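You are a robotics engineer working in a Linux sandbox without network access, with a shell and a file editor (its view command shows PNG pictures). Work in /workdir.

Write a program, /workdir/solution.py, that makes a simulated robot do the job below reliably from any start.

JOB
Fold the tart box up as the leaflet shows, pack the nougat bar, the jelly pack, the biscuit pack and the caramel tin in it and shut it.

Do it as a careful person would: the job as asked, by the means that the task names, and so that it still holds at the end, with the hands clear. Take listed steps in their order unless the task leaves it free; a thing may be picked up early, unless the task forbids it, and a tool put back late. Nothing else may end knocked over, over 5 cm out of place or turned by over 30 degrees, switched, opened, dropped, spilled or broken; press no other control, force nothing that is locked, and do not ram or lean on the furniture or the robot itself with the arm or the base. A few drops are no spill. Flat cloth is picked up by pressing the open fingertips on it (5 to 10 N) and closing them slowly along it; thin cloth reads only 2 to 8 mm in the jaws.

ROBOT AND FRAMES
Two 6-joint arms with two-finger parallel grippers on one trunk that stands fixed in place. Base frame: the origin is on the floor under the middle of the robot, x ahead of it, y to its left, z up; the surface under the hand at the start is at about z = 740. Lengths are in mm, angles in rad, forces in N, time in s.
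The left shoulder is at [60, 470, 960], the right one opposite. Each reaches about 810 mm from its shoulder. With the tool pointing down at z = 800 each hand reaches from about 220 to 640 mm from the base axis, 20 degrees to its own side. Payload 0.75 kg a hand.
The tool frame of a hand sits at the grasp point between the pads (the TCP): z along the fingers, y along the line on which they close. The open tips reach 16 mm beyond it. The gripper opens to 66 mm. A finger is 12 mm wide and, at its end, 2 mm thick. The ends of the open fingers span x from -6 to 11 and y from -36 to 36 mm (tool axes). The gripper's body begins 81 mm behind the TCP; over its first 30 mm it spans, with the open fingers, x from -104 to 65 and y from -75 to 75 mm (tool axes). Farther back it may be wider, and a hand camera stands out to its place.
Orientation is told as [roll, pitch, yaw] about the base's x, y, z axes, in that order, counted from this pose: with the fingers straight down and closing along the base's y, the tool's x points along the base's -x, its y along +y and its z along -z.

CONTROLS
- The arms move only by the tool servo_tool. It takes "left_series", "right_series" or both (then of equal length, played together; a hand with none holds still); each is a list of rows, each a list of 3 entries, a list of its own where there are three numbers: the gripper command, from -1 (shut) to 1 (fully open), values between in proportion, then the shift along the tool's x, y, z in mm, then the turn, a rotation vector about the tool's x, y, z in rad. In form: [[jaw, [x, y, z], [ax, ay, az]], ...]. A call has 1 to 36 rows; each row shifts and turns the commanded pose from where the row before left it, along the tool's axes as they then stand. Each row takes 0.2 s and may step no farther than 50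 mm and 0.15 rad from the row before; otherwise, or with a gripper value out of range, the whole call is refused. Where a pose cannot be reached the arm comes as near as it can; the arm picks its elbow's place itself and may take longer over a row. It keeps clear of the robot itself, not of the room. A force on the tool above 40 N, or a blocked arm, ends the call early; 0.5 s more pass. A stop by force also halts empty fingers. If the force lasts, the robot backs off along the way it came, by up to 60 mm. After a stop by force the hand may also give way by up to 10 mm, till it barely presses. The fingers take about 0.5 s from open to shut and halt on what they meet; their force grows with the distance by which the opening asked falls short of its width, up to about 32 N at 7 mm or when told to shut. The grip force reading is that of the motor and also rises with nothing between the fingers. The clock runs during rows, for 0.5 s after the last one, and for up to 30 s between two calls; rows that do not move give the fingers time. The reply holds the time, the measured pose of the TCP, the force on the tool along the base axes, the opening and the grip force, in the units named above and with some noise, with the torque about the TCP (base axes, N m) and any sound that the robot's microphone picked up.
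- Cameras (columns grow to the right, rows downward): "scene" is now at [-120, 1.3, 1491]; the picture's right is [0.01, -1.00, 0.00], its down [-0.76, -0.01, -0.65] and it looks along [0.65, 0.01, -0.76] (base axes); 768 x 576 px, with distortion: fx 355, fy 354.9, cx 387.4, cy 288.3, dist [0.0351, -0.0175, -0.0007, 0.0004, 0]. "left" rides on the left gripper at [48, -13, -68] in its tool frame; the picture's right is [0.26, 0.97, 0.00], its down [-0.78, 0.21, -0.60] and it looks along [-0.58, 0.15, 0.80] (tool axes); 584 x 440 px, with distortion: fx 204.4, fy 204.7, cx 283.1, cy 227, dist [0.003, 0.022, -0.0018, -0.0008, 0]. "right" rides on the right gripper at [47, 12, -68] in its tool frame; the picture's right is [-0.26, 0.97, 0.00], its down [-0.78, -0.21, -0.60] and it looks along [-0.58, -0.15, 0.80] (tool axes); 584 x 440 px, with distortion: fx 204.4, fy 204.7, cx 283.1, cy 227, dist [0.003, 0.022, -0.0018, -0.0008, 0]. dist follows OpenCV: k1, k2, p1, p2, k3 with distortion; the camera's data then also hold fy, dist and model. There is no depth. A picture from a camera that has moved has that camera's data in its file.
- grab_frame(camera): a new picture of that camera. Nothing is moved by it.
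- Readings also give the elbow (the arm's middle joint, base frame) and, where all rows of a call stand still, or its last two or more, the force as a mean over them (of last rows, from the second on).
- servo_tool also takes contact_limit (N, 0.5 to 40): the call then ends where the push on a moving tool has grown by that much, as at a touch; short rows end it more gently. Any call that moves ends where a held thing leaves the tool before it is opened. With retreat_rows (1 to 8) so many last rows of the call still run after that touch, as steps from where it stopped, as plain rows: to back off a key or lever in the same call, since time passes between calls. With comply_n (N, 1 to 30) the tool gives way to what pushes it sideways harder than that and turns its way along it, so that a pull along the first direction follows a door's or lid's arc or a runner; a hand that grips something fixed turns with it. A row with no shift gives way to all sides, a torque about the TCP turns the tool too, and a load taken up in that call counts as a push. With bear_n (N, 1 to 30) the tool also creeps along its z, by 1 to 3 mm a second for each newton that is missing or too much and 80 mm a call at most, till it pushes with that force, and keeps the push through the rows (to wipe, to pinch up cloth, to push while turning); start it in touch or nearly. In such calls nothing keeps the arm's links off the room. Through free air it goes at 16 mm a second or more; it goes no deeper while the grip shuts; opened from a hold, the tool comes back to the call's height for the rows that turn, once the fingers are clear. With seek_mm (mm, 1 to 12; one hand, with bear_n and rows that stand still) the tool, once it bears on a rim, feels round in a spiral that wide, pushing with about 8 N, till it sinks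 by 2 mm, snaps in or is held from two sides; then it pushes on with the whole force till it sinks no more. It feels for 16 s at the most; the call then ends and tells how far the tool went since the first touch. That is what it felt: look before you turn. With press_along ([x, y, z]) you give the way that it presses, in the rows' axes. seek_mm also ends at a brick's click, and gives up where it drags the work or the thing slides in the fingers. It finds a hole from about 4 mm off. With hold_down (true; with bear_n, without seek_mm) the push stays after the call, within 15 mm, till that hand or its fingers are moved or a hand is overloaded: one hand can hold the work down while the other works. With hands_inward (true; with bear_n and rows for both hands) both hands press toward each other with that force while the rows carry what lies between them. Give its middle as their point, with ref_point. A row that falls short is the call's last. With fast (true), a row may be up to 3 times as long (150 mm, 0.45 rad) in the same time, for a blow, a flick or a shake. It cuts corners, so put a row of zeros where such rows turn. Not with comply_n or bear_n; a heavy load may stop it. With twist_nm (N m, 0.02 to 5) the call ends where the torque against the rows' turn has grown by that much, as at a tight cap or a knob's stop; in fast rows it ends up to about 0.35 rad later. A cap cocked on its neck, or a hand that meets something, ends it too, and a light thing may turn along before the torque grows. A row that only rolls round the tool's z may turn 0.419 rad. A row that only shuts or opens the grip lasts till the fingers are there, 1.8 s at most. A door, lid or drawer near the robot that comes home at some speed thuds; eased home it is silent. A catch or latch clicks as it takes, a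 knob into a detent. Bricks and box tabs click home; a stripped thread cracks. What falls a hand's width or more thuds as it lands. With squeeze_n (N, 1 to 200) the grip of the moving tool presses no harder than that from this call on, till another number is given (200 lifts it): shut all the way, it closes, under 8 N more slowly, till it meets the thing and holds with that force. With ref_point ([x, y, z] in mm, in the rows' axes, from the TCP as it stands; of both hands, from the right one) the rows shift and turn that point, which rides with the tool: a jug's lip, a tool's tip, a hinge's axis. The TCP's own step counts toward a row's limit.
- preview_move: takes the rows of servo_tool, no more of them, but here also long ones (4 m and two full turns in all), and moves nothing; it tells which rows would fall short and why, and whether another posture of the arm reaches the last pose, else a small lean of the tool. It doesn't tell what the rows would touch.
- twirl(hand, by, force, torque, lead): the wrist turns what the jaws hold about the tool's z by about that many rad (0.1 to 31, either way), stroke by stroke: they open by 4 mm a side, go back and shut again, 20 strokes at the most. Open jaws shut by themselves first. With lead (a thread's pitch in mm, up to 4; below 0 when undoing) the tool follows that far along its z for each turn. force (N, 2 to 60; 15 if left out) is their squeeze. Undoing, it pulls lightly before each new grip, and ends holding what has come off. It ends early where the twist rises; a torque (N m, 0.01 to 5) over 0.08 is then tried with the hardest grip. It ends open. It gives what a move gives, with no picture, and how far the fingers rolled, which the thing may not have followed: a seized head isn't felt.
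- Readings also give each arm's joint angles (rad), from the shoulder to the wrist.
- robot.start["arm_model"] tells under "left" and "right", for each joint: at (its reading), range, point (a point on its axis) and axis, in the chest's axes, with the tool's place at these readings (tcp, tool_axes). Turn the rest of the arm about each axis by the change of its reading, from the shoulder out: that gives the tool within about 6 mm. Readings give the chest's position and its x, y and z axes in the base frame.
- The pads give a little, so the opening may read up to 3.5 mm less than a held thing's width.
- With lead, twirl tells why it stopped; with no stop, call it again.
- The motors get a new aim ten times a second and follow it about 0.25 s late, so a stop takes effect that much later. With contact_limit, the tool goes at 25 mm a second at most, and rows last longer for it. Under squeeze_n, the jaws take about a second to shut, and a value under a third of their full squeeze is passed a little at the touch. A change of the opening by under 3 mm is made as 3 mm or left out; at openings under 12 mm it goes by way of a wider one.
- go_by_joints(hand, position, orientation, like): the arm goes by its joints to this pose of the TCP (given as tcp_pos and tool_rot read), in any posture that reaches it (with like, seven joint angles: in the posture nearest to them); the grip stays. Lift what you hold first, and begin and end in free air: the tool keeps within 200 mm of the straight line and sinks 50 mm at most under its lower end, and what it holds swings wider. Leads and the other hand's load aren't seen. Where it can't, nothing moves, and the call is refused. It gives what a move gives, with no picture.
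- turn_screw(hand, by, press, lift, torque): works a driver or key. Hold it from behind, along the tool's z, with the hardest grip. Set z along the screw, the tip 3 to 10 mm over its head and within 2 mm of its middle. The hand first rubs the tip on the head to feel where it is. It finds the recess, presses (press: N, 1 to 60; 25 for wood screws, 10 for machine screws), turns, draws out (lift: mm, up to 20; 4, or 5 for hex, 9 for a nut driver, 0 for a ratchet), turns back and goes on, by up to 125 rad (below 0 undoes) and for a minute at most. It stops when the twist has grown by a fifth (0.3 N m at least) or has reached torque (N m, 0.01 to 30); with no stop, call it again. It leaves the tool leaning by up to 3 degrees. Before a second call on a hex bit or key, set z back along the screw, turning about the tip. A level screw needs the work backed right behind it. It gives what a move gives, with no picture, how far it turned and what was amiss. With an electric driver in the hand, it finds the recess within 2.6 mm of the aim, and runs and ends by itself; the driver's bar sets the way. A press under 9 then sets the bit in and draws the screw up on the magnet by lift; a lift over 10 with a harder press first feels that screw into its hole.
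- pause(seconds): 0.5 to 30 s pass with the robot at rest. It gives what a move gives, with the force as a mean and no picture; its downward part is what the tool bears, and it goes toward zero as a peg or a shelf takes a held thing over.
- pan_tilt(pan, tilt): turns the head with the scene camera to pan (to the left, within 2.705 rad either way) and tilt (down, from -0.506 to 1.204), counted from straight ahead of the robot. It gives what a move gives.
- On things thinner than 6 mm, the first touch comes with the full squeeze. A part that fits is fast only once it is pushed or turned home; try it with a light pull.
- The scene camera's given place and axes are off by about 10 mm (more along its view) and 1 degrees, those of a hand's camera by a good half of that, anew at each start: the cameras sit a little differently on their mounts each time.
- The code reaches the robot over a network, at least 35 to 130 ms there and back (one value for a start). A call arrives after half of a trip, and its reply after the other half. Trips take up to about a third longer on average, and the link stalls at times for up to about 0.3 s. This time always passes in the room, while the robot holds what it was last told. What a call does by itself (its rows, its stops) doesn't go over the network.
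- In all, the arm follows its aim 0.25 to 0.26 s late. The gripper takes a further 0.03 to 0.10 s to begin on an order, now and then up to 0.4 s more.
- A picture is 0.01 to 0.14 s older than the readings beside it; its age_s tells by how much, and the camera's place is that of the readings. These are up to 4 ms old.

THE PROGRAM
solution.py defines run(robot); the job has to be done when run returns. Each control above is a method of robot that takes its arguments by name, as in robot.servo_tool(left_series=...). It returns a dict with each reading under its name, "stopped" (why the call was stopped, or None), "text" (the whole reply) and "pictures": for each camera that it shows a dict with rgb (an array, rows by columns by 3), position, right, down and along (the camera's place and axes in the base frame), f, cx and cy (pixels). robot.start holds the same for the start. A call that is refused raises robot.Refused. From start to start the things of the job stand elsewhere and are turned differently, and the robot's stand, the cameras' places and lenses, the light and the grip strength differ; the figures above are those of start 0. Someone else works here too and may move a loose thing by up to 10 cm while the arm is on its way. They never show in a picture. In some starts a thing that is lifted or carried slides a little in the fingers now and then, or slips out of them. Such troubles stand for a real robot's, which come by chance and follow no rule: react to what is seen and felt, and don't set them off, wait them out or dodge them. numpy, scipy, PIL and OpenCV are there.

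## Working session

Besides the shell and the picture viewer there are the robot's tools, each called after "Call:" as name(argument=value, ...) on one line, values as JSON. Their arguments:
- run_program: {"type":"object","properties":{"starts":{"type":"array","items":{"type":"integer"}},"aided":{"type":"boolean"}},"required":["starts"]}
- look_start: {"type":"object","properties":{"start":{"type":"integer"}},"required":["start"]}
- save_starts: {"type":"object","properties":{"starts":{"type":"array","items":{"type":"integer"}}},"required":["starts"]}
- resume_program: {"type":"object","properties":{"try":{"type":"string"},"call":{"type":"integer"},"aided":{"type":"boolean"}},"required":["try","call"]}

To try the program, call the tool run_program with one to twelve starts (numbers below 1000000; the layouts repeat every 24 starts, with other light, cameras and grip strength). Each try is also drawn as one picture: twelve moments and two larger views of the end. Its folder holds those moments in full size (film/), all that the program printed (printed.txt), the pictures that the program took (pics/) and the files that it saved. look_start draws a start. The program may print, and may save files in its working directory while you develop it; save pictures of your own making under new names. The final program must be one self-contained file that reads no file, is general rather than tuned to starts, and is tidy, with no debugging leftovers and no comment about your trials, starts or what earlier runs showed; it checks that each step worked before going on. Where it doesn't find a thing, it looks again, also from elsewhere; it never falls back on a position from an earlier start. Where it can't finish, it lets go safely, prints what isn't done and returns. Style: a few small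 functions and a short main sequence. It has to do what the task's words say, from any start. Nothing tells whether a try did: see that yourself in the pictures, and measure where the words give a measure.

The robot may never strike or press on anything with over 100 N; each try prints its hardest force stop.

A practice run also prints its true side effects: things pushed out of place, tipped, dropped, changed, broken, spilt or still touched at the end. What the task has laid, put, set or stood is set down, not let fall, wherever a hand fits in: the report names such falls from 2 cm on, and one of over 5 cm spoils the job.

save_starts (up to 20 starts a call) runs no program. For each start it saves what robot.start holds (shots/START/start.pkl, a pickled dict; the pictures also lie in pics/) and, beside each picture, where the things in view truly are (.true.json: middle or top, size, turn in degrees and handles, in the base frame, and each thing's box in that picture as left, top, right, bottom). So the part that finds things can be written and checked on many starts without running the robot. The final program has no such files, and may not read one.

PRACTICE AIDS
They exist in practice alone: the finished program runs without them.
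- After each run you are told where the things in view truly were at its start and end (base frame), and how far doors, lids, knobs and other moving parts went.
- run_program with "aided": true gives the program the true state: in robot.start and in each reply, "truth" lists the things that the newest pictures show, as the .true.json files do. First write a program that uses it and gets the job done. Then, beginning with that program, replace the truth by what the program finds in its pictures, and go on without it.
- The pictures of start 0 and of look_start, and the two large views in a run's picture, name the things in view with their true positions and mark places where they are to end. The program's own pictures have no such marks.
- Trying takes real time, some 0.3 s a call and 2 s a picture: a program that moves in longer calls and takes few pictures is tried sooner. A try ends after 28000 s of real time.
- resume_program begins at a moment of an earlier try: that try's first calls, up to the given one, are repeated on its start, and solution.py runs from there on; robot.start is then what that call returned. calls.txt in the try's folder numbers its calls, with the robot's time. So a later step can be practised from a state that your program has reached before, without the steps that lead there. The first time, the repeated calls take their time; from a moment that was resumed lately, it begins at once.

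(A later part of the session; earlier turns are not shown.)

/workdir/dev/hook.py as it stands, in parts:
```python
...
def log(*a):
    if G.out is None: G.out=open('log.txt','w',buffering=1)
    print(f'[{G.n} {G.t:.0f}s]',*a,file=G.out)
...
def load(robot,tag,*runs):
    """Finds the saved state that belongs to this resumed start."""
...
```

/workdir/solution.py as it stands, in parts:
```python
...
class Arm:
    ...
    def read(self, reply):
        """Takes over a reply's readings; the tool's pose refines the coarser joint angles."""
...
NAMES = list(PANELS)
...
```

```bash
cd /workdir; cp dev/versions/v4_run149.py solution.py; sed -n '/== fold_the_wings/,/== pack/p;/== shut_the_lid/,$p' runs/150*/log.txt | grep -v " e [lr]" | cut -c1-170 | head -120
```

```text
[418 792s] == fold_the_wings_and_the_flap_up
[423 801s] see 433 90 267   fbe87(77)
[425 806s] pin -22.0 [ 4. -6. 22.] [ 1. -1.  0.]
[428 810s] see 433 90 267   fbe87(77)
[433 824s] stroke 0 p0 w55/g8 w41/g0
[437 826s] see 432 91 268   nW-1 fbe87(77)
[442 838s] stroke -1 p0 w56/g9 w44/g0
[446 841s] see 432 91 267   nW4 fbe87(77)
[452 855s] stroke 4 p0 w59/g9 w56/g9 w52/g8
[456 857s] see 433 91 268   nW31(27) fbe87(77)
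[463 874s] stroke 31 p0 w52/g0 w34/g3 w6/g6 w2/g33
[467 876s] see 432 90 268   nW72 fbe87(77)
[473 897s] press near wing 154 4 0/-63,22 4/-60,18
[476 900s] see 432 91 268   nW94 fbe87(77)
[481 915s] stroke 0 p0 w58/g9 w46/g0
[485 917s] see 434 89 267 E 2 -2 -0.2  fbe87(77) fW2
[491 932s] stroke 2 p0 w56/g9 w52/g9 w39/g0
[495 934s] see 434 89 267 E 2 -2 -0.3  fbe87(77) fW18(14)
[501 949s] stroke 18 p0 w57/g5 w50/g7 w41/g7
[505 951s] see 435 90 266 E 2 -2 -0.2  fbe87(77) fW37
[512 968s] stroke 37 p0 w51/g3 w30/g0 w4/g16 w2/g33
[516 970s] see 434 92 268   fbe87(77) fW75
[522 991s] press far wing 154 4 0/69,29 4/61,16
[525 992s] see 435 92 268   fbe87(77) fW97
[531 1009s] stroke 0 p0 w59/g5 w52/g9 w50/g6
[535 1014s] see 434 91 268   f22 fbe87(77)
[541 1031s] stroke 22 p0 w58/g5 w47/g7 w23/g0
[545 1035s] see 434 93 268   f55 fbe87(77)
[550 1049s]   !! ['stopped in row 10 (right hand): the held thing left the tool; the commanded pose is now the measured one']
[554 1057s] stroke 55 p0 w47/g0 w16/g7 w4/g0 w6/g4 w2/g33
[560 1064s] see 432 94 268   f78 fbe87(77)
[560 1064s] SAVED after5
[560 1064s] == pack_the_things
[623 1180s] == shut_the_lid
[626 1186s] see 428 93 269   fbe87(76)
[628 1190s] pin -23.0 [ 8. -5. 26.] [-1.  1. -2.]
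[631 1195s] see 429 92 269   bw-2 l3(0) f73(77)
[640 1222s] see 428 91 269   bw-3(~-0) l21(13) f67(72)
[643 1230s] [ -0. 342.  14.] e [ 3. -1.  1.] w0 g26 F [-5.  1.  3.] -0~ 13 92~ 95 89 89 89~ 76~ b [-2.  2.]
[645 1231s] [ -0. 297.  14.] e [4. 3. 1.] w0 g26 F [-6.  9.  5.] -0~ 17 92 95 89 89~ 89~ 76~ b [-2.  2.]
[647 1232s] [ -0. 294.  37.] e [ 1. -1.  1.] w0 g26 F [ 6. -2. -5.] -0~ 18 92 95 89 89~ 89~ 76~ b [-2.  2.]
[649 1233s] [ -0. 285.  72.] e [ 2. -1.  3.] w0 g26 F [ 0.  0. -6.] -0~ 22 92 95 89 89~ 89~ 76~ b [-2.  2.]
[651 1234s] [ -0. 271. 104.] e [ 2. -0.  2.] w0 g26 F [ 0.  1. -5.] -0~ 28 92 95 89 89~ 89~ 76~ b [-2.  2.]
[653 1235s] [ -0. 251. 133.] e [ 1. -0. -0.] w0 g26 F [ 0.  2. -6.] -0~ 33 92 95 89 89~ 89~ 76~ b [-2.  2.]
[655 1236s] [ -0. 226. 159.] e [ 1.  1. -1.] w0 g26 F [-1. -0. -6.] -0~ 42 92 95 89 89~ 89~ 76~ b [-2.  2.]
[657 1237s] [ -0. 197. 179.] e [ 0.  1. -1.] w0 g26 F [-7.  6. -2.] -0~ 53 92 95 89 89~ 89~ 76~ b [-2.  2.]
[659 1238s] [ -0. 165. 194.] e [ 1.  1. -1.] w0 g26 F [-7.  7. -1.] -0~ 61 92 95 89 89~ 89~ 76~ b [-2.  2.]
[661 1239s] [ -0. 130. 203.] e [ 0.  0. -2.] w0 g26 F [-7.  7. -2.] -0~ 61~ 92~ 95 89 89 89 78 b [-2.  2.]
[663 1240s] [ -0.  95. 206.] e [ 0.  1. -2.] w0 g26 F [-8.  8. -2.] 0 61~ 92~ 95~ 89 89 89 78 b [-2.  2.]
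[665 1242s] [ -0.  79. 202.] e [-1. -2. -2.] w0 g26 F [-8.  9. -1.] 0 61~ 92~ 95~ 89 89 89 78 b [-2.  2.]
[667 1243s] [ -0.  60. 194.] e [-2. -1. -3.] w0 g26 F [-8. 10. -1.] 0 61~ 92~ 95~ 89 89 89 78 b [-2.  2.]
[669 1244s] [ -0.  44. 179.] e [-1. -2. -3.] w0 g26 F [-7.  8. -0.] 0 61~ 92~ 95~ 89 89 89 78 b [-2.  2.]
[671 1245s] [ -0.  30. 166.] e [-2. -1. -4.] w0 g26 F [-8. 10.  0.] 0 61~ 92~ 95~ 89 89 89 78 b [-2.  2.]
[673 1246s] [ -0.  18. 152.] e [-2. -1. -5.] w0 g26 F [-8. 10.  0.] 0 61~ 92~ 95~ 89 89 89 78 b [-2.  2.]
[675 1247s] [ -0.   9. 137.] e [-3. -2. -6.] w0 g26 F [-8. 11.  1.] 0 61~ 92~ 95~ 89 89 89 78 b [-2.  2.]
[677 1248s] [ -0.   3. 121.] e [-1.  0. -7.] w0 g26 F [-9. 10.  2.] 0 61~ 92~ 95~ 89 89 89 78 b [-2.  2.]
[679 1249s] [ -0.  -1. 106.] e [-1. -0. -7.] w0 g26 F [-7. 11.  1.] 0 61~ 92~ 95~ 89 89 89 78 b [-2.  2.]
[681 1250s] [-0. 15. 99.] e [-1. -1. -6.] w0 g26 F [-10.  14.  -0.] 0 61~ 92~ 95~ 89 89 89 78 b [-2.  2.]
[683 1252s] [-0. 58. 79.] e [-1.  0. -5.] w66 g0 F [ 10. -13.  -1.] 0 61~ 92~ 95~ 89 89 89 78 b [-2.  2.]
[685 1254s] [-0. 81. 66.] e [-4. -0. -8.] w66 g0 F [  9. -12.  -2.] 0 61~ 92~ 95~ 89 89 89 78 b [-2.  2.]
[687 1255s] [ 0. 76. 56.] e [-4.  1. -9.] w66 g0 F [ 9. -8. -4.] 0 61~ 92~ 95~ 89 89 89 78 b [-2.  2.]
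[689 1256s] [-0. 74. 58.] e [-3.  3. -9.] w60 g0 F [ 1. -1. -4.] 0 61~ 92~ 95~ 89 89 89 78 b [-2.  2.]
[691 1257s] [-0. 74. 58.] e [-0.  1. -6.] w60 g0 F [-1.  2. -4.] 0 61~ 92~ 95~ 89 89 89 78 b [-2.  2.]
[694 1260s] see 429 90 269   bw-2 l18 f81(~73)
[701 1286s] tuck z [ -5. -82.  39.] [  0. -77.  47.]
[705 1291s] see 430 90 268   bw4(1) l9(~16)
[712 1316s] tuck z [ -5. -82.  39.] [  0. -77.  47.]
[716 1321s] see 428 91 269   bw5(1) l11(~16)
[723 1346s] tuck z [ -5. -81.  40.] [  0. -77.  47.]
[727 1351s] see 428 91 269   bw9(1) l4(~16)
[727 1351s] PRINT While trying to shut the lid: 3 tries to tuck the flap in were not enough.
[733 1370s] see 428 91 269   bw8(1) l6(~16)
[737 1383s] see 427 92 269   
[739 1388s] pin -23.0 [ 7. -5. 24.] [-2.  2. -3.]
[742 1392s] see 430 89 268   bw10(~1) l3(16) f83(77)
[745 1400s] [ -0. 342.  14.] e [ 3. -2.  2.] w0 g24 F [-6.  2.  3.] 1~ 16 92~ 95 89 89 89~ 78~ b [-3.  2.]
[747 1401s] [ -0. 297.  14.] e [ 3. -1.  2.] w0 g24 F [-5.  4.  4.] 1~ 19 92 95 89 89~ 89~ 78~ b [-3.  2.]
[749 1402s] [ -0. 294.  37.] e [ 1. -2.  2.] w0 g24 F [ 6. -2. -5.] 1~ 21 92 95 89 89~ 89~ 78~ b [-3.  2.]
[751 1403s] [ -0. 285.  72.] e [ 2. -1.  3.] w0 g24 F [-1.  1. -4.] 1~ 27 92 95 89 89~ 89~ 78~ b [-3.  2.]
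[753 1404s] [ -0. 271. 104.] e [ 1. -0.  1.] w0 g24 F [-0.  1. -5.] 1~ 33 92 95 89 89~ 89~ 78~ b [-3.  2.]
[755 1406s] [ -0. 251. 133.] e [ 1. -0.  1.] w0 g24 F [-1.  0. -5.] 1~ 40 92 95 89 89~ 89~ 78~ b [-3.  2.]
[757 1407s] [ -0. 226. 159.] e [ 1. -0.  1.] w0 g25 F [ 0.  1. -5.] 1~ 48 92 95 89 89~ 89~ 78~ b [-3.  2.]
[759 1408s] [ -0. 197. 179.] e [ 1.  1. -3.] w0 g24 F [-7.  5. -1.] 1~ 56 92 95 89 89~ 89~ 78~ b [-3.  2.]
[761 1409s] [ -0. 165. 194.] e [ 1.  1. -3.] w0 g25 F [-7.  6. -0.] 1~ 61 92 95 89 89~ 89~ 78~ b [-3.  2.]
[763 1410s] [ -0. 130. 203.] e [-0.  1. -2.] w0 g24 F [-7.  6. -1.] 1~ 61~ 92~ 95 89 89 89 78 b [-3.  2.]
[765 1411s] [ -0.  95. 206.] e [ 0.  1. -3.] w0 g24 F [-8.  8. -2.] 1 61~ 92~ 95~ 89 89 89 78 b [-3.  2.]
[767 1412s] [ -0.  79. 202.] e [-1. -2. -2.] w0 g24 F [-7.  9. -1.] 1 61~ 92~ 95~ 89 89 89 78 b [-3.  2.]
[769 1413s] [ -0.  60. 194.] e [-2. -2. -3.] w0 g25 F [-8.  9. -1.] 1 61~ 92~ 95~ 89 89 89 78 b [-3.  2.]
[771 1414s] [ -0.  44. 179.] e [-2. -1. -4.] w0 g25 F [-7. 10.  0.] 1 61~ 92~ 95~ 89 89 89 78 b [-3.  2.]
[773 1415s] [ -0.  30. 166.] e [-2. -1. -4.] w0 g24 F [-7. 10.  0.] 1 61~ 92~ 95~ 89 89 89 78 b [-3.  2.]
[775 1416s] [ -0.  18. 152.] e [-1. -0. -5.] w0 g24 F [-7. 10.  0.] 1 61~ 92~ 95~ 89 89 89 78 b [-3.  2.]
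[777 1417s] [ -0.   9. 137.] e [-2. -1. -5.] w0 g24 F [-8. 10.  1.] 1 61~ 92~ 95~ 89 89 89 78 b [-3.  2.]
[779 1418s] [ -0.   3. 121.] e [-2.  0. -7.] w0 g25 F [-8. 11.  1.] 1 61~ 92~ 95~ 89 89 89 78 b [-3.  2.]
[781 1420s] [ -0.  -1. 106.] e [-1. -0. -8.] w0 g24 F [-6.  8.  2.] 1 61~ 92~ 95~ 89 89 89 78 b [-3.  2.]
[783 1421s] [-0. 15. 99.] e [-1. -1. -8.] w0 g24 F [-10.  14.  -0.] 1 61~ 92~ 95~ 89 89 89 78 b [-3.  2.]
[785 1423s] [-0. 58. 79.] e [-1.  0. -6.] w66 g0 F [ 11. -13.  -2.] 1 61~ 92~ 95~ 89 89 89 78 b [-3.  2.]
[787 1424s] [-0. 81. 66.] e [-4.  0. -8.] w66 g0 F [  9. -11.  -3.] 1 61~ 92~ 95~ 89 89 89 78 b [-3.  2.]
[789 1426s] [ 0. 76. 56.] e [-4.  2. -9.] w66 g0 F [ 8. -9. -4.] 1 61~ 92~ 95~ 89 89 89 78 b [-3.  2.]
[791 1427s] [-0. 74. 58.] e [-2.  2. -7.] w60 g0 F [ 0.  1. -4.] 1 61~ 92~ 95~ 89 89 89 78 b [-3.  2.]
[793 1428s] [-0. 74. 58.] e [-2.  2. -7.] w60 g0 F [ 3. -2. -3.] 1 61~ 92~ 95~ 89 89 89 78 b [-3.  2.]
[796 1432s] see 429 90 269 E 0 2 0.6  bw4(1) l12(18) f79
[803 1457s] tuck z [ -5. -82.  38.] [  0. -77.  47.]
[807 1462s] see 429 89 269   bw9(1) l6(~18)
[814 1487s] tuck z [ -5. -82.  38.] [  0. -77.  47.]
[818 1492s] see 429 89 269 E 1 2 0.3  bw8(1) l7(~18)
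[825 1517s] tuck z [ -4. -82.  39.] [  0. -77.  47.]
[829 1522s] see 428 89 269 E -0 2 0.5  bw10(1) l4(~18)
[829 1522s] PRINT While trying to shut the lid: 3 tries to tuck the flap in were not enough.
[835 1541s] see 428 89 269   bw5(1) l12(~18)
[836 1549s] PRINT While trying to shut_the_lid: 2 tries to shut the lid were not enough.
[839 1554s] see 428 89 269   
[841 1559s] pin -23.0 [ 8. -3. 28.] [-1. -1. -1.]
[844 1564s] see 430 86 268   bw-2(~1) l21(18) f85(78)
[847 1572s] [ -0. 342.  14.] e [ 2. -0.  3.] w0 g25 F [-6.  1.  2.] 1~ 18 92~ 95 89 89 89~ 78~ b [-3.  1.]
[849 1573s] [ -0. 297.  14.] e [ 2. -1.  2.] w0 g25 F [-6.  3.  3.] 1~ 18 92 95 89 89~ 89~ 78~ b [-3.  1.]
[851 1574s] [ -0. 294.  37.] e [ 1. -1.  1.] w0 g25 F [ 6. -2. -4.] 1~ 21 92 95 89 89~ 89~ 78~ b [-3.  1.]
[853 1575s] [ -0. 285.  72.] e [ 1. -2.  2.] w0 g25 F [-0. -2. -6.] 1~ 25 92 95 89 89~ 89~ 78~ b [-3.  1.]
[855 1576s] [ -0. 271. 104.] e [1. 0. 2.] w0 g25 F [-1.  0. -5.] 1~ 32 92 95 89 89~ 89~ 78~ b [-3.  1.]
[857 1577s] [ -0. 251. 133.] e [1. 0. 1.] w0 g25 F [-1.  1. -6.] 1~ 41 92 95 89 89~ 89~ 78~ b [-3.  1.]
[859 1578s] [ -0. 226. 159.] e [1. 1. 1.] w0 g25 F [ 1.  1. -6.] 1~ 48 92 95 89 89~ 89~ 78~ b [-3.  1.]
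```

```bash
cd /workdir; cmp solution.py dev/versions/v4_run149.py && echo "solution = tested version"; python3 - <<'E'
import glob,re,pickle,sys
sys.path.insert(0,'dev')
import hook
from hook import *
for d in sorted(glob.glob('runs/1[2-5]*_start*')):
    try: L=open(d+'/log.txt').read().split('== shut_the_lid')[1].splitlines()
    except Exception: continue
    out=[]
    for l in L:
        m=re.match(r'\[(\d+) ',l)
        if not m or ' see ' not in l or ' bw' not in l: continue
        try: k=pickle.load(open(f'{d}/look{int(m[1]):03d}.pkl','rb'))
        except Exception: continue
        if k['tilt'] is None: continue
        g=lambda n:'%.0f%s'%(k['angles'][NAMES.index(n)],'' if k['fresh'][NAMES.index(n)] else '~')
        out.append(f"{m[1]}:{g('back wall')}/{g('lid')}/{g('flap')}"+(' est '+' '.join(re.findall(r' (?:bw|l)(-?\d+)',l)) if len(out)==1 else ''))
    if out: print(d[5:],'  '.join(out[:4]))
E
```

```text
solution = tested version
129_start11 566:-0~/-0/76  575:-0~/-1/73 est 12 -2  584:90/63/74  595:88/93/87
129_start12 545:-0~/0/78  554:-0~/-1/78 est 10 2  563:90/65/78  574:88/92/88
129_start13 594:-0~/-0/77  603:-0~/-1/77 est 10 4  612:90/62/77  623:90/92/88
129_start8 566:-0~/-0/78  575:-0~/-1/79 est 10 3  584:90/62/78  595:89/92/88
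129_start9 566:-0~/0/70  582:-0~/-1/71 est 6 8  591:90/62/71  602:88/94/86
132_start102 639:-0~/0/80  648:-0~/-1/80 est -1 20  657:90/62/80  671:86/75/81
139_start100 650:-1~/-0/80  659:-1~/-1/79 est -1 20  668:90/59/79  679:87/91/89
139_start101 539:-0~/-0/77  548:-0~/3/75 est -1 19  557:90/66/75  568:88/92/87
139_start102 618:-0~/0/74  635:-0~/-1/74 est -1 16  644:90/67/74  655:88/92/87
139_start97 609:-0~/0/83  618:-0~/-1/83 est -1 20  627:90/61/83  638:88/90/89
139_start98 670:-0~/0/76  679:-0~/-1/73 est 14 -2  688:90/62/77  699:88/92/88
139_start99 620:-0~/0/83  629:-0~/-1/84 est -1 19  638:88/70/83  649:88/92/88
141_start100 747:-0~/0/73  756:-0~/-1/73 est -2 20  765:89/64/74  781:88/93/87
141_start102 558:-0~/-0/80  567:-0~/-1/80 est -1 20  576:90/62/80  587:88/92/88
141_start110 760:-0~/0/81  769:-0~/-1/81 est 10 4  778:90/63/81  789:87/91/88
141_start112 581:-1~/0/75  590:-1~/-1/73 est 12 -0  599:90/63/75  611:86/81/62
141_start113 545:0~/-0/76  562:-0~/-1/76 est 14 -1  571:90/58/76  582:88/93/86
141_start98 596:-0~/0/79  605:-0~/-1/80 est -1 20  614:90/66/80  625:88/91/88
141_start99 554:-0~/-0/77  563:-0~/-1/77 est 11 -0  572:90/64/77  583:88/93/87
145_start100 646:-1~/-0/77  655:-1~/9/77 est 9 2  664:90/66/78  675:88/92/88
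145_start110 560:-0~/0/79  569:-0~/-1/79 est -1 18  578:90/63/79  589:88/92/88
145_start127 550:-1~/-0/79  559:-1~/-1/79 est -2 20  568:90/62/79  579:88/92/88
145_start132 585:-0~/0/72  594:-0~/-1/72 est 11 -2  603:90/63/72  614:88/93/86
145_start141 552:-0~/0/73  561:-0~/-1/72 est 11 1  570:90/61/72  581:88/92/88
145_start142 632:-0~/-0/62  641:-0~/7/62 est -1 18  650:88/67/62  661:88/94/85
150_start218 631:-0~/0/77  640:-0~/13/72 est -3 21  694:1/16/73~  705:1/16~/73~
```

```bash
cd /workdir; ls; ls dev dev/src dev/versions; cmp solution.py dev/versions/v4_run149.py && echo same; wc solution.py; ls runs | tail -20
```

```text
dev
pics
runs
shots
solution.py
start0
view
dev:
__pycache__
blank.png
bundle.py
calib.pkl
core.py
dbg.py
dry.py
dry2.py
e1.py
e2.py
e20.py
e21.py
e22.py
e23.py
e24.py
e25.py
e3.py
e4.py
e5.py
e6.py
e7.py
ed.py
exp_roll.py
exp_stroke.py
exp_wing.py
fing.py
fing2.py
fric.py
fric2.py
geo.py
hook.py
job.py
lg.sh
lib.py
main.py
mk.sh
mont.py
mot.py
pnp.pkl
pnp.py
pnp2.py
sheet.py
slide.pkl
src
st.py
stiff.py
sv.py
t1.py
t10.py
t11.py
t12.py
t13.py
t14.py
t15.py
t16.py
t17.py
t2.py
t3.py
t4.py
t5.py
t6.py
t7.py
t8.py
t9.py
t_tin.py
tr.sh
versions
vis.py

dev/src:
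a_base.py
b_arm.py
c_see.py
d_card.py
e_cal.py
f_things.py
g_moves.py
h_pack.py
z_main.py

dev/versions:
v1.py
v2.py
v3.py
v4.py
v4_run149.py
same
 1589  9998 77180 solution.py
145_start127
145_start132
145_start141
145_start142
146_start112
147_start112
148_start112
149_start216
149_start217
149_start218
149_start219
149_start221
149_start222
149_start225
149_start226
149_start229
149_start231
149_start233
149_start235
150_start218
```

```bash
cd /workdir; cat dev/src/z_main*; cat dev/src/g_moves*
```

```text
# ---------------------------------------------------------------- the job

class Job:
    """The steps in the leaflet's order. 'front' is the arm on the front wall's side, 'back' the one on the lid's."""

    def __init__(self, robot):
        self.rig, self.things = Rig(robot), things_to_pack()
        self.box = self.front = self.back = None

    def find_the_blank(self):
        rig = self.rig
        for pan, tilt in ((0, .95), (.2, .85), (-.2, 1.05)):
            rig.park()
            rig.call('pan_tilt', pan=pan, tilt=tilt)
            view = rig.view(rig.head)
            balance([view])
            self.box = find_blank(view)
            if self.box and calibrate(rig, self.box, GLANCES[:8], 110, (80, 50, 30, 15, 6, 3)):
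                self.front, self.back = sorted(rig.arms, key=lambda arm: arm.side * self.box.way(0, 1)[1])
                return
        raise Failed('the blank was not found')

    def lay_out_the_work(self):
        rig, box, place = self.rig, self.box, work_place(self.box)

        def square(tried):
            return (abs(box.pose - work_place(box).pose) < vec(6, 10, 3) * max(1, tried / 3)).all()

        for _ in range(3):
            make_room(rig, self.things, [Box(pose) for pose in np.linspace(box.pose, place.pose, 4)])
            track_blank(rig, box)
            persist(rig, 'lay the blank square', square, lambda tried: drag_blank(box, self.front, self.back, work_place(box)),
                    lambda: track_blank(rig, box), 6)
            if calibrate(rig, box, GLANCES, 50, (15, 6, 3, 3)):
                return
        raise Failed('the pictures of the blank do not agree')

    def fold_the_sides_up(self):
        box, arm = self.box, self.front
        hold(box, self.back, (0, 175, 5), 35, 25)
        look(box, arm)
        for side in ('near side', 'far side'):
            lever_up(box, arm, side, 55)
        hold(box, self.back, (0, 26, 5), 40, 21)
        look(box, arm, 'near side', 'far side')
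        for side in ('near side', 'far side'):
            set_crease(box, arm, side, 150)

    def fold_the_ears_in(self):
        box = self.box

        def fold(arm, end, y, least, farthest):
            look(box, arm, 'near side', 'far side', f'near {end} ear', f'far {end} ear')
            for where, x in (('far', 1), ('near', -1)):
                ear = f'{where} {end} ear'
                persist(self.rig, f'fold the {ear} in', lambda tried: box[ear] > least - 3 * tried,
                        lambda tried: swing_ear(box, arm, x, y, box[ear] - 20, farthest + 8 * (box[ear] > 60)),
                        lambda: look(box, arm, ear, where + ' side'))

        for x in (-1, 1):                        # leaning outward, the sides lift their ears over the card's edge
            nudge_side(box, self.front, x, 66, 92)
        fold(self.front, 'front', -1, 83, 145)
        hold(box, self.front, (0, -20, 5), 38, 22)
        fold(self.back, 'back', 1, 88, 153)

    def roll_the_front_wall(self):
        rig, box, arm, presses = self.rig, self.box, self.front, []

        def lift(tried):
            stroke(arm, Section(box, arm, (0, -142.5), (0, -1)), 57.2, 0, tried)
            raise_front(box, arm)

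        def roll(tried):
            for x in (1, -1):                    # an ear that a leaning side lifts would hold the wall's top up
                nudge_side(box, arm, x, 118, 90, min(4 + tried, 8))
            look(box, arm, 'near side', 'far side')
            roll_front(box, arm)
            seat_tabs(box, arm, tried > 0)

        def press(tried):
            if presses and rig.clicks < 2:
                seat_tabs(box, arm, True)
            presses.append(min(24 + 2 * len(presses), 30))
            press_tabs(box, arm, presses[-1])

        def locked(tried):
            return box['front wall'] > 80 and len(presses) >= (1 if rig.clicks >= 2 else 6)

        def review():
            look(box, arm, 'inner wall', 'front wall')

        hold(box, self.back, (0, 35, 5), 38, 22)
        look(box, arm, 'near side', 'far side')
        persist(rig, 'raise the front wall', lambda tried: box['front wall'] > 18, lift, review, 4)
        persist(rig, 'roll the front wall over', locked,
                lambda tried: (press if box['front wall'] > 80 else roll)(tried), review, 10)
        box['front wall'], box['wall top'], box['inner wall'] = 90, 85, 95
        if rig.clicks < 2:
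            print('The front wall stands, but its two tabs were not heard to click.')

    def fold_the_wings_and_the_flap_up(self):
        box, arm = self.box, self.back
        hold(box, self.front, (0, 65, 5), 35, 22)
        look(box, arm)
        for wing in ('near wing', 'far wing'):
            lever_up(box, arm, wing, 55)
            set_crease(box, arm, wing, 154)
        lever_up(box, arm, 'flap', 62)

    def pack_the_things(self):
        self.rig.park()
        for thing in self.things:
            if not thing.packed:
                pack(self.rig, self.box, thing, self.things)

    def shut_the_lid(self):
        rig, box, front, back, panels = self.rig, self.box, self.front, self.back, ('back wall', 'lid', 'flap')

        def close(tried):
            hold(box, front, (0, -88.5, 56), 33, 23)
            look(box, back, *panels)
            persist(rig, 'lift the lid', lambda tried: box.lid_height() > 20,
                    lambda tried: lift_lid(box, back), lambda: look(box, back, *panels))
            lower_lid(box, back)
            leave_wall(box, front)
            measure(box, front, *panels)
            box['flap'] = 88
            persist(rig, 'tuck the flap in', shut, lambda tried: tuck_flap(box, front),
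                    lambda: look(box, front, *panels[:2]))
            leave_lid(box, back)
            back.park()
            persist(rig, 'press the lid home', lambda tried: tried and box.lid_height() < 56 + 4 * tried,
                    lambda tried: press_lid(box, front), lambda: look(box, front, *panels[:2]))

        def shut(tried):
            return box['back wall'] > 70 and box.lid_height() < 70

        def review():
            if back.pinning:
                leave_lid(box, back)
            rig.park()
            look(box, front, *panels[:2])
            rig.park()

        persist(rig, 'shut the lid', shut, close, review, 2)


STEPS = (Job.find_the_blank, Job.lay_out_the_work, Job.fold_the_sides_up, Job.fold_the_ears_in, Job.roll_the_front_wall,
         Job.fold_the_wings_and_the_flap_up, Job.pack_the_things, Job.shut_the_lid)


def run(robot):
    job, names = Job(robot), [step.__name__.replace('_', ' ') for step in STEPS]
    for number, step in enumerate(STEPS):
        if not any(attempt(job.rig, names[number], step, job) for _ in range(2)):
            attempt(job.rig, 'take the hands away', job.rig.park)
            print('Stopped. Not done:', ', '.join(names[number:]))
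            return
    print('The box is folded, packed and shut.')
# ---------------------------------------------------------------- moves on the box

def attempt(rig, what, action, *arguments):
    """Whether an action went through; after a mishap the working hand backs out."""
    try:
        action(*arguments)
    except Failed as trouble:
        print(f'While trying to {what}: {trouble}.')
        rig.back_out()
        return False
    return True


def persist(rig, what, done, step, review, tries=3):
    """Repeats a step until the review after it shows it done; both step and done are told how often it was tried."""
    for tried in range(tries):
        if done(tried):
            return
        if rig.anchor and not holds(*rig.anchor[:3]):
            hold(*rig.anchor)
        attempt(rig, what, step, tried)
        if not attempt(rig, what, review):
            review()
    if not done(tries):
        raise Failed(f'{tries} tries to {what} were not enough')


def measure(box, arm, *panels):
    """Measures where the box lies now and how far these panels are folded, from the head and from a hand."""
    survey(box, [arm.rig.view(arm.rig.head), arm.rig.view(arm)], panels)


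def look(box, arm, *panels, across=0):
    """Takes the hand to where it sees the last of these panels well, and measures."""
    end, y = np.sign(box.way(0, 1)[1]) * arm.side, PANELS[('base', *panels)[-1]][1][1]
    p = box.at(across, end * max(105, end * y + 20), 115)
    arm.travel(p, arm.pointer(p, 10, box.way(0, end)), 66)
    measure(box, arm, *panels)


def holds(box, arm, spot):
    return arm.pinning and arm.force[2] > 8 and np.linalg.norm(arm.pose[0] - box.at(*spot)) < 15


def hold(box, arm, spot, lean, force):
    """Pins the box to the table with the fingertips, leaning to the arm's own end, while the other hand keeps clear."""
    arm.rig.anchor = box, arm, spot, lean, force
    for other in arm.rig.arms:
        if other is not arm:
            other.park()
    for part in (1, .8, .6):
        look(box, arm)
        p = box.at(*spot)
        arm.travel(p, arm.pointer(p, lean, box.way(0, 1) * np.sign(box.way(0, 1)[1]) * arm.side), 4, 100)
        with contextlib.suppress(Failed):
            arm.go((p + UP * 9,), (p + UP * 3,), (p,), (None, None, None, -UP * force * part), step=22)
            while np.linalg.norm(arm.force) > 31 and arm.load[2] < -10:
                arm.go((None, None, None, arm.load[:3] + UP * 4), ())
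            arm.pinning = True
            return
    raise Failed('could not hold the box down')


class Section:
    """An upright plane across a crease: u counts outward from the crease, z up from the table."""

    def __init__(self, box, arm, crease, out):
        self.origin, self.out = box.at(*crease), box.way(*out)
        along = np.cross(UP, self.out)
        self.housing = along * np.sign(along @ (self.origin - arm.shoulder))
        self.pitch, self.bias = 0, np.zeros(3)

    def within_reach(self, arm):
        """Leans the tool along the crease as far as the arm's reach asks."""
        while self.pitch < 25:
            p, R, _, _ = self.way(0, 22, 30, -3, 0)
            if np.linalg.norm(p - R[:, 2] * WRIST - arm.shoulder) < 588:
                break
            self.pitch += 1
        return self

    def way(self, finger, u, z, tilt, width, press=0, push=0, short=0):
        """The waypoint that has the inner finger (-1), the outer one (1) or their middle (0) at (u, z), pointing
        outward by tilt; it presses down and pushes inward, and the jaws are told to shut by 'short' more."""
        across = self.out * cos(tilt) + UP * sin(tilt)
        along = (self.out * sin(tilt) - UP * cos(tilt)) * cos(self.pitch) + self.housing * sin(self.pitch)
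        to_finger, force = across * width / 2 * finger, self.bias - UP * press - self.out * push
        return (self.origin + self.out * u + UP * (z + 5 * sin(self.pitch)) - to_finger,
                attitude(along, across, self.housing), max(0, width - short), np.r_[force, np.cross(to_finger, force)])

    def roll(self, inset, tilt, *rest, **more):
        """The waypoint that has the inner finger standing on the card, this far inside the crease."""
        return self.way(-1, -inset, THICKNESS + 2 * max(0, sin(tilt)), tilt, *rest, **more)

    def inset(self, arm):
        p, R = arm.pose
        return (self.origin - p) @ self.out + abs(R[:, 1] @ self.out) * arm.width / 2


def rim(length, angle):
    """Where a raised panel's lower rim lies, from the crease on the card's face."""
    return vec(length * cos(angle) + 1.5 * sin(angle), length * sin(angle) - 1.5 * cos(angle) - 1.5)


def span(length, inset, tilt, bite):
    """The jaws' width as they tilt about the inner finger with the panel's rim on the outer one."""
    places = rim(length, np.arange(0, 170, .2)).T + vec(inset, 0)
    lifted = places @ vec(-sin(tilt), cos(tilt)) >= bite
    return places[lifted.argmax()] @ vec(cos(tilt), sin(tilt)) if lifted.any() else 20


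# The stages of a stroke: tilt, squeeze, inward push and downward press.
FLAT_STROKE = ((22, 10, 3, 22), (36, 9, 4, 15))
RAISED_STROKE = ((20, 9, 5, 14), (45, 6, 4, 12))


def stroke(arm, section, length, angle, tried):
    """Levers a panel up: the inner finger stands inside the crease, and the outer one lifts the rim.
    Each further try on a flat panel starts at another tilt and pushes inward more."""
    radial, flat = unit((section.origin - arm.shoulder) * LEVEL), angle < 8
    stages, more = (FLAT_STROKE, min(2 * tried, 6)) if flat else (RAISED_STROKE, 0)
    inset, tilt, press = min(62 - rim(length, angle)[0], 22), (-3, -3.7, -2.3)[tried % 3 * flat], stages[0][3]
    p, R, _, _ = section.roll(inset, tilt, 66)
    arm.travel(p, R, 66, 70)
    arm.go((p + UP * 9,), (p + UP * 3,), (p,), section.roll(inset, tilt, 66, press * .6), step=22)
    width, bite = vec((cos(tilt), sin(tilt)), (-sin(tilt), cos(tilt))) @ (rim(length, angle) + (inset, 0))
    arm.go(section.roll(inset, tilt, width - 1, press, 3, 8), (), squeeze_n=8)
    section.bias = (radial * 7 - UP * 8) * np.clip(3 * radial @ section.out, 0, 1)
    for next_tilt, squeeze, push, press in stages:
        slack, standing = arm.width - span(length, inset, tilt, bite), section.inset(arm)
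        tilts = np.linspace(tilt, next_tilt, round((next_tilt - tilt) / 2.5) + 1)[1:]
        if flat and tilt < 0:                    # an outer finger that sticks on the table gets time to slide to the rim
            tilts = np.r_[tilt + vec(.5, 1, 1.3, 1.6), tilts]
        arm.go(*[section.roll(standing, t, span(length, inset, t, bite) + slack, press, push + more, 11) for t in tilts],
               angle=4, step=5, squeeze_n=squeeze)
        tilt = next_tilt
        if flat and arm.grip < 1:
            break
    section.bias = np.zeros(3)
    if angle > 27:
        standing, widths = section.inset(arm), np.linspace(arm.width, 2, int(arm.width / 4) + 2)[1:]
        arm.go(*[section.roll(min(standing, max(3, (w - 2) / cos(tilt))), tilt, w, 8, short=4) for w in widths], (),
               squeeze_n=25)
    standing, width = section.inset(arm), arm.width
    parts = np.linspace(0, 1, int(max((66 - width) / 4.5, tilt / 5)) + 2)
    arm.go(*[section.roll(standing + 3 * k, tilt * (1 - k), width + (66 - width) * k, 5) for k in parts],
           (section.roll(standing + 3, 0, 66)[0] + UP * 70, None, None, NO_LOAD), squeeze_n=200)


def crease_of(box, arm, panel):
    """The section across a panel's crease, and how far the panel reaches out from it."""
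    _, crease, out, corners = PANELS[panel]
    return Section(box, arm, crease, out).within_reach(arm), max(np.subtract(corners, crease) @ out)


def lever_up(box, arm, panel, angle):
    """Strokes a flat panel up until it stays at this angle or more."""
    persist(arm.rig, f'raise the {panel}', lambda tried: box[panel] >= angle,
            lambda tried: stroke(arm, *crease_of(box, arm, panel), box[panel], tried),
            lambda: look(box, arm, panel, across=max(125 * PANELS[panel][2][0], -70)), 9)


def set_crease(box, arm, panel, angle):
    """Presses a raised panel over, each time a little farther, until it stands upright by itself."""
    persist(arm.rig, f'crease the {panel}', lambda tried: box[panel] > 87 - 2 * tried,
            lambda tried: press_over(box, arm, panel, angle + 4 * tried),
            lambda: look(box, arm, *family(panel), across=70 * PANELS[panel][2][0]))


def press_over(box, arm, panel, angle):
    """Bends a raised panel far inward and keeps it at that angle for a while, so that it springs back less."""
    section, length = crease_of(box, arm, panel)

    def along(a):
        return section.out * cos(a) + UP * sin(a)

    def spot(a):
        radius = length - np.interp(a, (90, 135), (9, 17))
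        return section.origin + section.housing * 15 + UP * 2 + along(a) * radius - along(a + 90) * 4.7

    start, push, shift = min(55, box[panel] - 18), 4, 0
    outside = spot(start) + section.out * 12
    arm.travel(outside, arm.pointer(outside, 36, -section.housing), 0)
    arm.go((outside,), *[(spot(a),) for a in np.linspace(start, angle - 8, 9)], step=10)
    for _ in range(10):
        arm.go((spot(angle) + along(angle) * shift, None, None, along(angle + 90) * push), ())
        miss = spot(angle) - arm.pose[0]
        if miss @ along(angle + 90) < 1:
            break
        push, shift = min(push + min(miss @ along(angle + 90), 4), 24), np.clip(shift + .4 * miss @ along(angle), -10, 10)
    arm.rig.wait(9)
    arm.go((spot(angle - 10), None, None, NO_LOAD), *[(spot(a),) for a in np.linspace(angle - 20, 60, 6)], step=15)
    arm.rise()


def swing_ear(box, arm, x, y, start, end):
    """Sweeps an ear far inward and holds it there for a while; x and y tell the corner. The outer finger's pad
    pushes low down, as a push higher up would tip the side over and dig the ear into the card."""
    def way(a, z=13):
        p = box.at(x * (68 - 47 * sin(a) + 4 * cos(a)), y * (88.2 + 47 * cos(a) + 4 * sin(a)), z)
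        return p, arm.pointer(p, 40, box.way(0, y))

    arm.travel(*way(start), 40)
    arm.go(way(start, 50), way(start))
    arm.go(*[way(a) for a in np.linspace(start, end, 16)[1:]], step=12)
    arm.rig.wait(8)
    arm.go(*[way(a) for a in (135, 120, 100, 80, 60)], way(50, 93))


def nudge_side(box, arm, x, start, end, push=0):
    """Pushes a raised side by its rim, with the fingertips going from one distance from the middle to another."""
    p = box.at(x * start, -45, 38)
    arm.travel(p, arm.pointer(p, 30, box.way(0, -1)), 0)
    arm.go((p,), (box.at(x * end, -45, 38),), (None, None, None, box.way(-x * push, 0)), (), (), (p, None, None, NO_LOAD),
           step=10)
    arm.rise()


def raise_front(box, arm):
    """Slides a fingertip under the lifted inner wall and swings the whole front up, so that it stays half raised."""
    def under(a, r):
        return Section(box, arm, (0, -91.6), (0, -1)).way(1, r * cos(a), 1.8 + r * sin(a), -45, 30)

    p, R, _, _ = under(0, 120)
    arm.travel(p, R, 30)
    arm.go((p + UP * 10,), (p,), under(0, 103), under(5, 100), step=15)
    arm.go(*[under(a, 96) for a in (*range(12, 85, 8), *range(76, 40, -8))], under(42, 135), step=12)


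def roll_front(box, arm):
    """Pushes the half raised front upright and rolls the inner wall over the ears, while the outer finger backs it."""
    way = Section(box, arm, (0, -91.6), (0, -1)).way

    def follow(finger, *stages, step):
        arm.go(*[way(finger, *stage) for stage in stages], step=step, angle=4)

    if box['wall top'] + box['inner wall'] < 70:
        arm.travel(*way(-1, 125, 30, -36, 0)[:3])
        follow(-1, (125, 30, -36, 0), (78, 55, -36, 0), (48, 78, -36, 20), (12, 90, -36, 45), (-22, 90, -36, 55), step=12)
    else:                                        # it has sprung back half open
        arm.travel(*way(1, 70, 25, -45, 66)[:3], 110)
        follow(1, (70, 25, -45, 66), (30, 33, -45, 66), (12, 36, -45, 66), step=10)
    follow(-1, (-36, 80, -36, 52, 2, 2), (-42, 60, -36, 54, 4, 1), (-39, 43, -30, 47, 4), (-32, 31, -15, 35, 3, -3),
           (-23, 22, -4, 25, 1, -4), (-14, 18, 0, 16, -2, -4), step=5)


def seat_tabs(box, arm, grip_low):
    """Pinches the two walls of the rolled front together and pushes down, which draws the tabs into their slots."""
    way = Section(box, arm, (0, -91.6), (0, -1)).way
    if arm.goal[0][2] > TABLE + 60:
        arm.travel(*way(0, -14, 75, 4, 44)[:3], 75)
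        arm.go(way(0, -14, 60, 4, 44), way(0, -14, 22, 4, 44), step=10)
    for tried in range(4):
        if tried or grip_low:                    # the tabs drag on the base: grip lower, and twist so as to lift them
            arm.go(*[way(0, *stage) for stage in ((-13, 22, 4, 29), (-13, 10, 4, 29, 8), (-13, 10, 4, 29),
                                                  (-10, 10, 4, 0, 0, -4), (-9, 11, 4, 0, 0, -4))], step=5, angle=4)
        arm.go(way(0, -5, 14, -4, 0, -4, -4), (), (), way(0, -5, 14, 0, 0, -4, -4), (), angle=2)
        if not 9.5 < arm.width < 28:
            break
    if not 5 < arm.width < 14:
        raise Failed('the inner wall does not lie against the front wall')
    z = arm.pose[0][2] - TABLE
    arm.go(way(0, -4, z, 0, 0), (), way(0, -4, z - 3, 0, 0, 22), (), (), squeeze_n=14)
    arm.go(way(0, -4, z, 0, 0, 4), (), way(0, -3, z, 0, 30), (), (), way(0, -3, 90, 0, 30), squeeze_n=200)


def press_tabs(box, arm, force):
    """Presses on the rolled wall's inner edge, so that its tabs click into the base."""
    way = Section(box, arm, (0, -91.6), (0, -1)).way
    arm.travel(*way(0, -6.5, 75, 0, 0)[:3], 75)
    arm.go(way(0, -6.5, 60, 0, 0), way(0, -6.5, 55, 0, 0))
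    for part in (.3, .65, 1):
        arm.go(way(0, -6.5, 54, 0, 0, force * part), (), ())
    arm.rise()


def lift_lid(box, arm):
    """Lifts the lid by its flap until the back wall's crease gives, so that a finger fits under it."""
    way, flap = Section(box, arm, (0, 91.6), (0, 1)).way, box['flap'] + 3

    def grip(a, width, give=0, up=24):
        slope = a + flap - give
        return way(0, 223.2 * cos(a) + up * cos(slope), 1.5 + 223.2 * sin(a) + up * sin(slope), slope - 90, width)

    arm.travel(*grip(0, 30, up=70)[:3])
    arm.go(grip(0, 30, up=70), grip(0, 30), grip(0, 0), (), ())
    arm.go(*[grip(a, 0, a / 2) for a in np.linspace(0, 50, 8)[1:]], step=12)
    arm.rig.wait(4)
    arm.go(*[grip(a, 0, a / 2 * (a - 13) / 37) for a in np.linspace(50, 13, 5)[1:]], step=12)
    arm.go(grip(13, 50), (), (), grip(13, 50, up=80))


def lower_lid(box, arm):
    """Sweeps the back wall up and the lid over until it is ajar, then keeps both there with the open jaws."""
    way = Section(box, arm, (0, 91.6), (0, 1)).way

    def on_lid(a, r, width=0, tilt=-38):
        off, force = 1.5 if width else 3.5, 300 / r
        return way(-1, off * cos(a) - r * sin(a), 52.4 + r * cos(a) + off * sin(a), tilt, width,
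                   force * sin(a), force * cos(a))

    arm.travel(*way(-1, 250, 14, -38, 0)[:3], 110)
    arm.go(way(-1, 250, 14, -38, 0), way(-1, 205, 14, -38, 0))
    arm.go(*[way(-1, 205 * cos(a) + 3 * sin(a), 1.5 + 205 * sin(a), -38, 0) for a in range(10, 91, 10)])
    arm.go(on_lid(6, 150), on_lid(14, 145), *[on_lid(a, 150 - a * .7) for a in range(22, 63, 8)], step=15)
    arm.go(on_lid(61, 90, 0, -22), on_lid(61, 75, 66, -20), on_lid(61, 48, 66, -20), on_lid(62, 48, 66), step=8)
    arm.go(on_lid(62, 48, 60), ())
    arm.pinning = True


def leave_wall(box, arm):
    """Withdraws from the front wall, from under the flap."""
    arm.pinning, arm.rig.anchor = False, None
    arm.go((None, None, None, NO_LOAD), (box.at(0, -103, 66),), (box.at(0, -133, 86),), (box.at(0, -133, 190), None, 66))


def tuck_flap(box, arm):
    """Takes the lid's front corner in the open jaws, folds the flap in behind the front wall and pushes the lid down."""
    way = Section(box, arm, (0, 93), (0, -1)).way

    def jaws(ajar, back, tilt, width, press=0):
        r = 173.2 - back
        return way(-1, r * cos(ajar) - 1.5 * sin(ajar), 52.3 + r * sin(ajar) + 1.5 * cos(ajar), ajar + tilt, width, press)

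    arm.go((box.at(0, -133, 190),))
    arm.go(jaws(45, 10, -55, 66), jaws(39, 15, -50, 66), jaws(33, 20, -45, 66), jaws(26, 20, -40, 66), step=12)
    arm.go(jaws(25, 28, -40, 52), jaws(24, 35, -37, 36.5), (), step=5)
    for back in (43, 49, 55):                    # a flap that lands on the wall holds the hand up
        arm.go(jaws(23, back, -37, 36.5), (), *[jaws(ajar, back, -37, 36.5) for ajar in (18, 14, 11)], step=6)
        if arm.pose[0][2] < arm.goal[0][2] + 5:
            break
    arm.go(jaws(10, back, -25, 48), jaws(10, 35, -18, 66), step=6)
    arm.go(jaws(4, 35, -15, 66, 3), jaws(1, 35, -15, 66, 4), jaws(.5, 35, -15, 66, 6), step=6)
    arm.rig.wait(8)
    arm.go(jaws(1, 35, -15, 66), (arm.goal[0] + box.way(0, -10, 60),), step=10)


def press_lid(box, arm):
    """Keeps the lid down for a while, so that its creases settle and it stays flush."""
    p = box.at(0, -60, 56)
    arm.travel(p, arm.pointer(p, 20, box.way(0, -1)), 30)
    arm.go((p + UP * 20,), (p,), (None, None, None, -UP * 6), step=10)
    arm.rig.wait(30)
    arm.rise(120)


def leave_lid(box, arm):
    p = arm.goal[0]
    arm.go((p + box.way(0, 10, 5), None, 66, NO_LOAD), (p + box.way(0, 50, 70),))
    arm.pinning = False
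```

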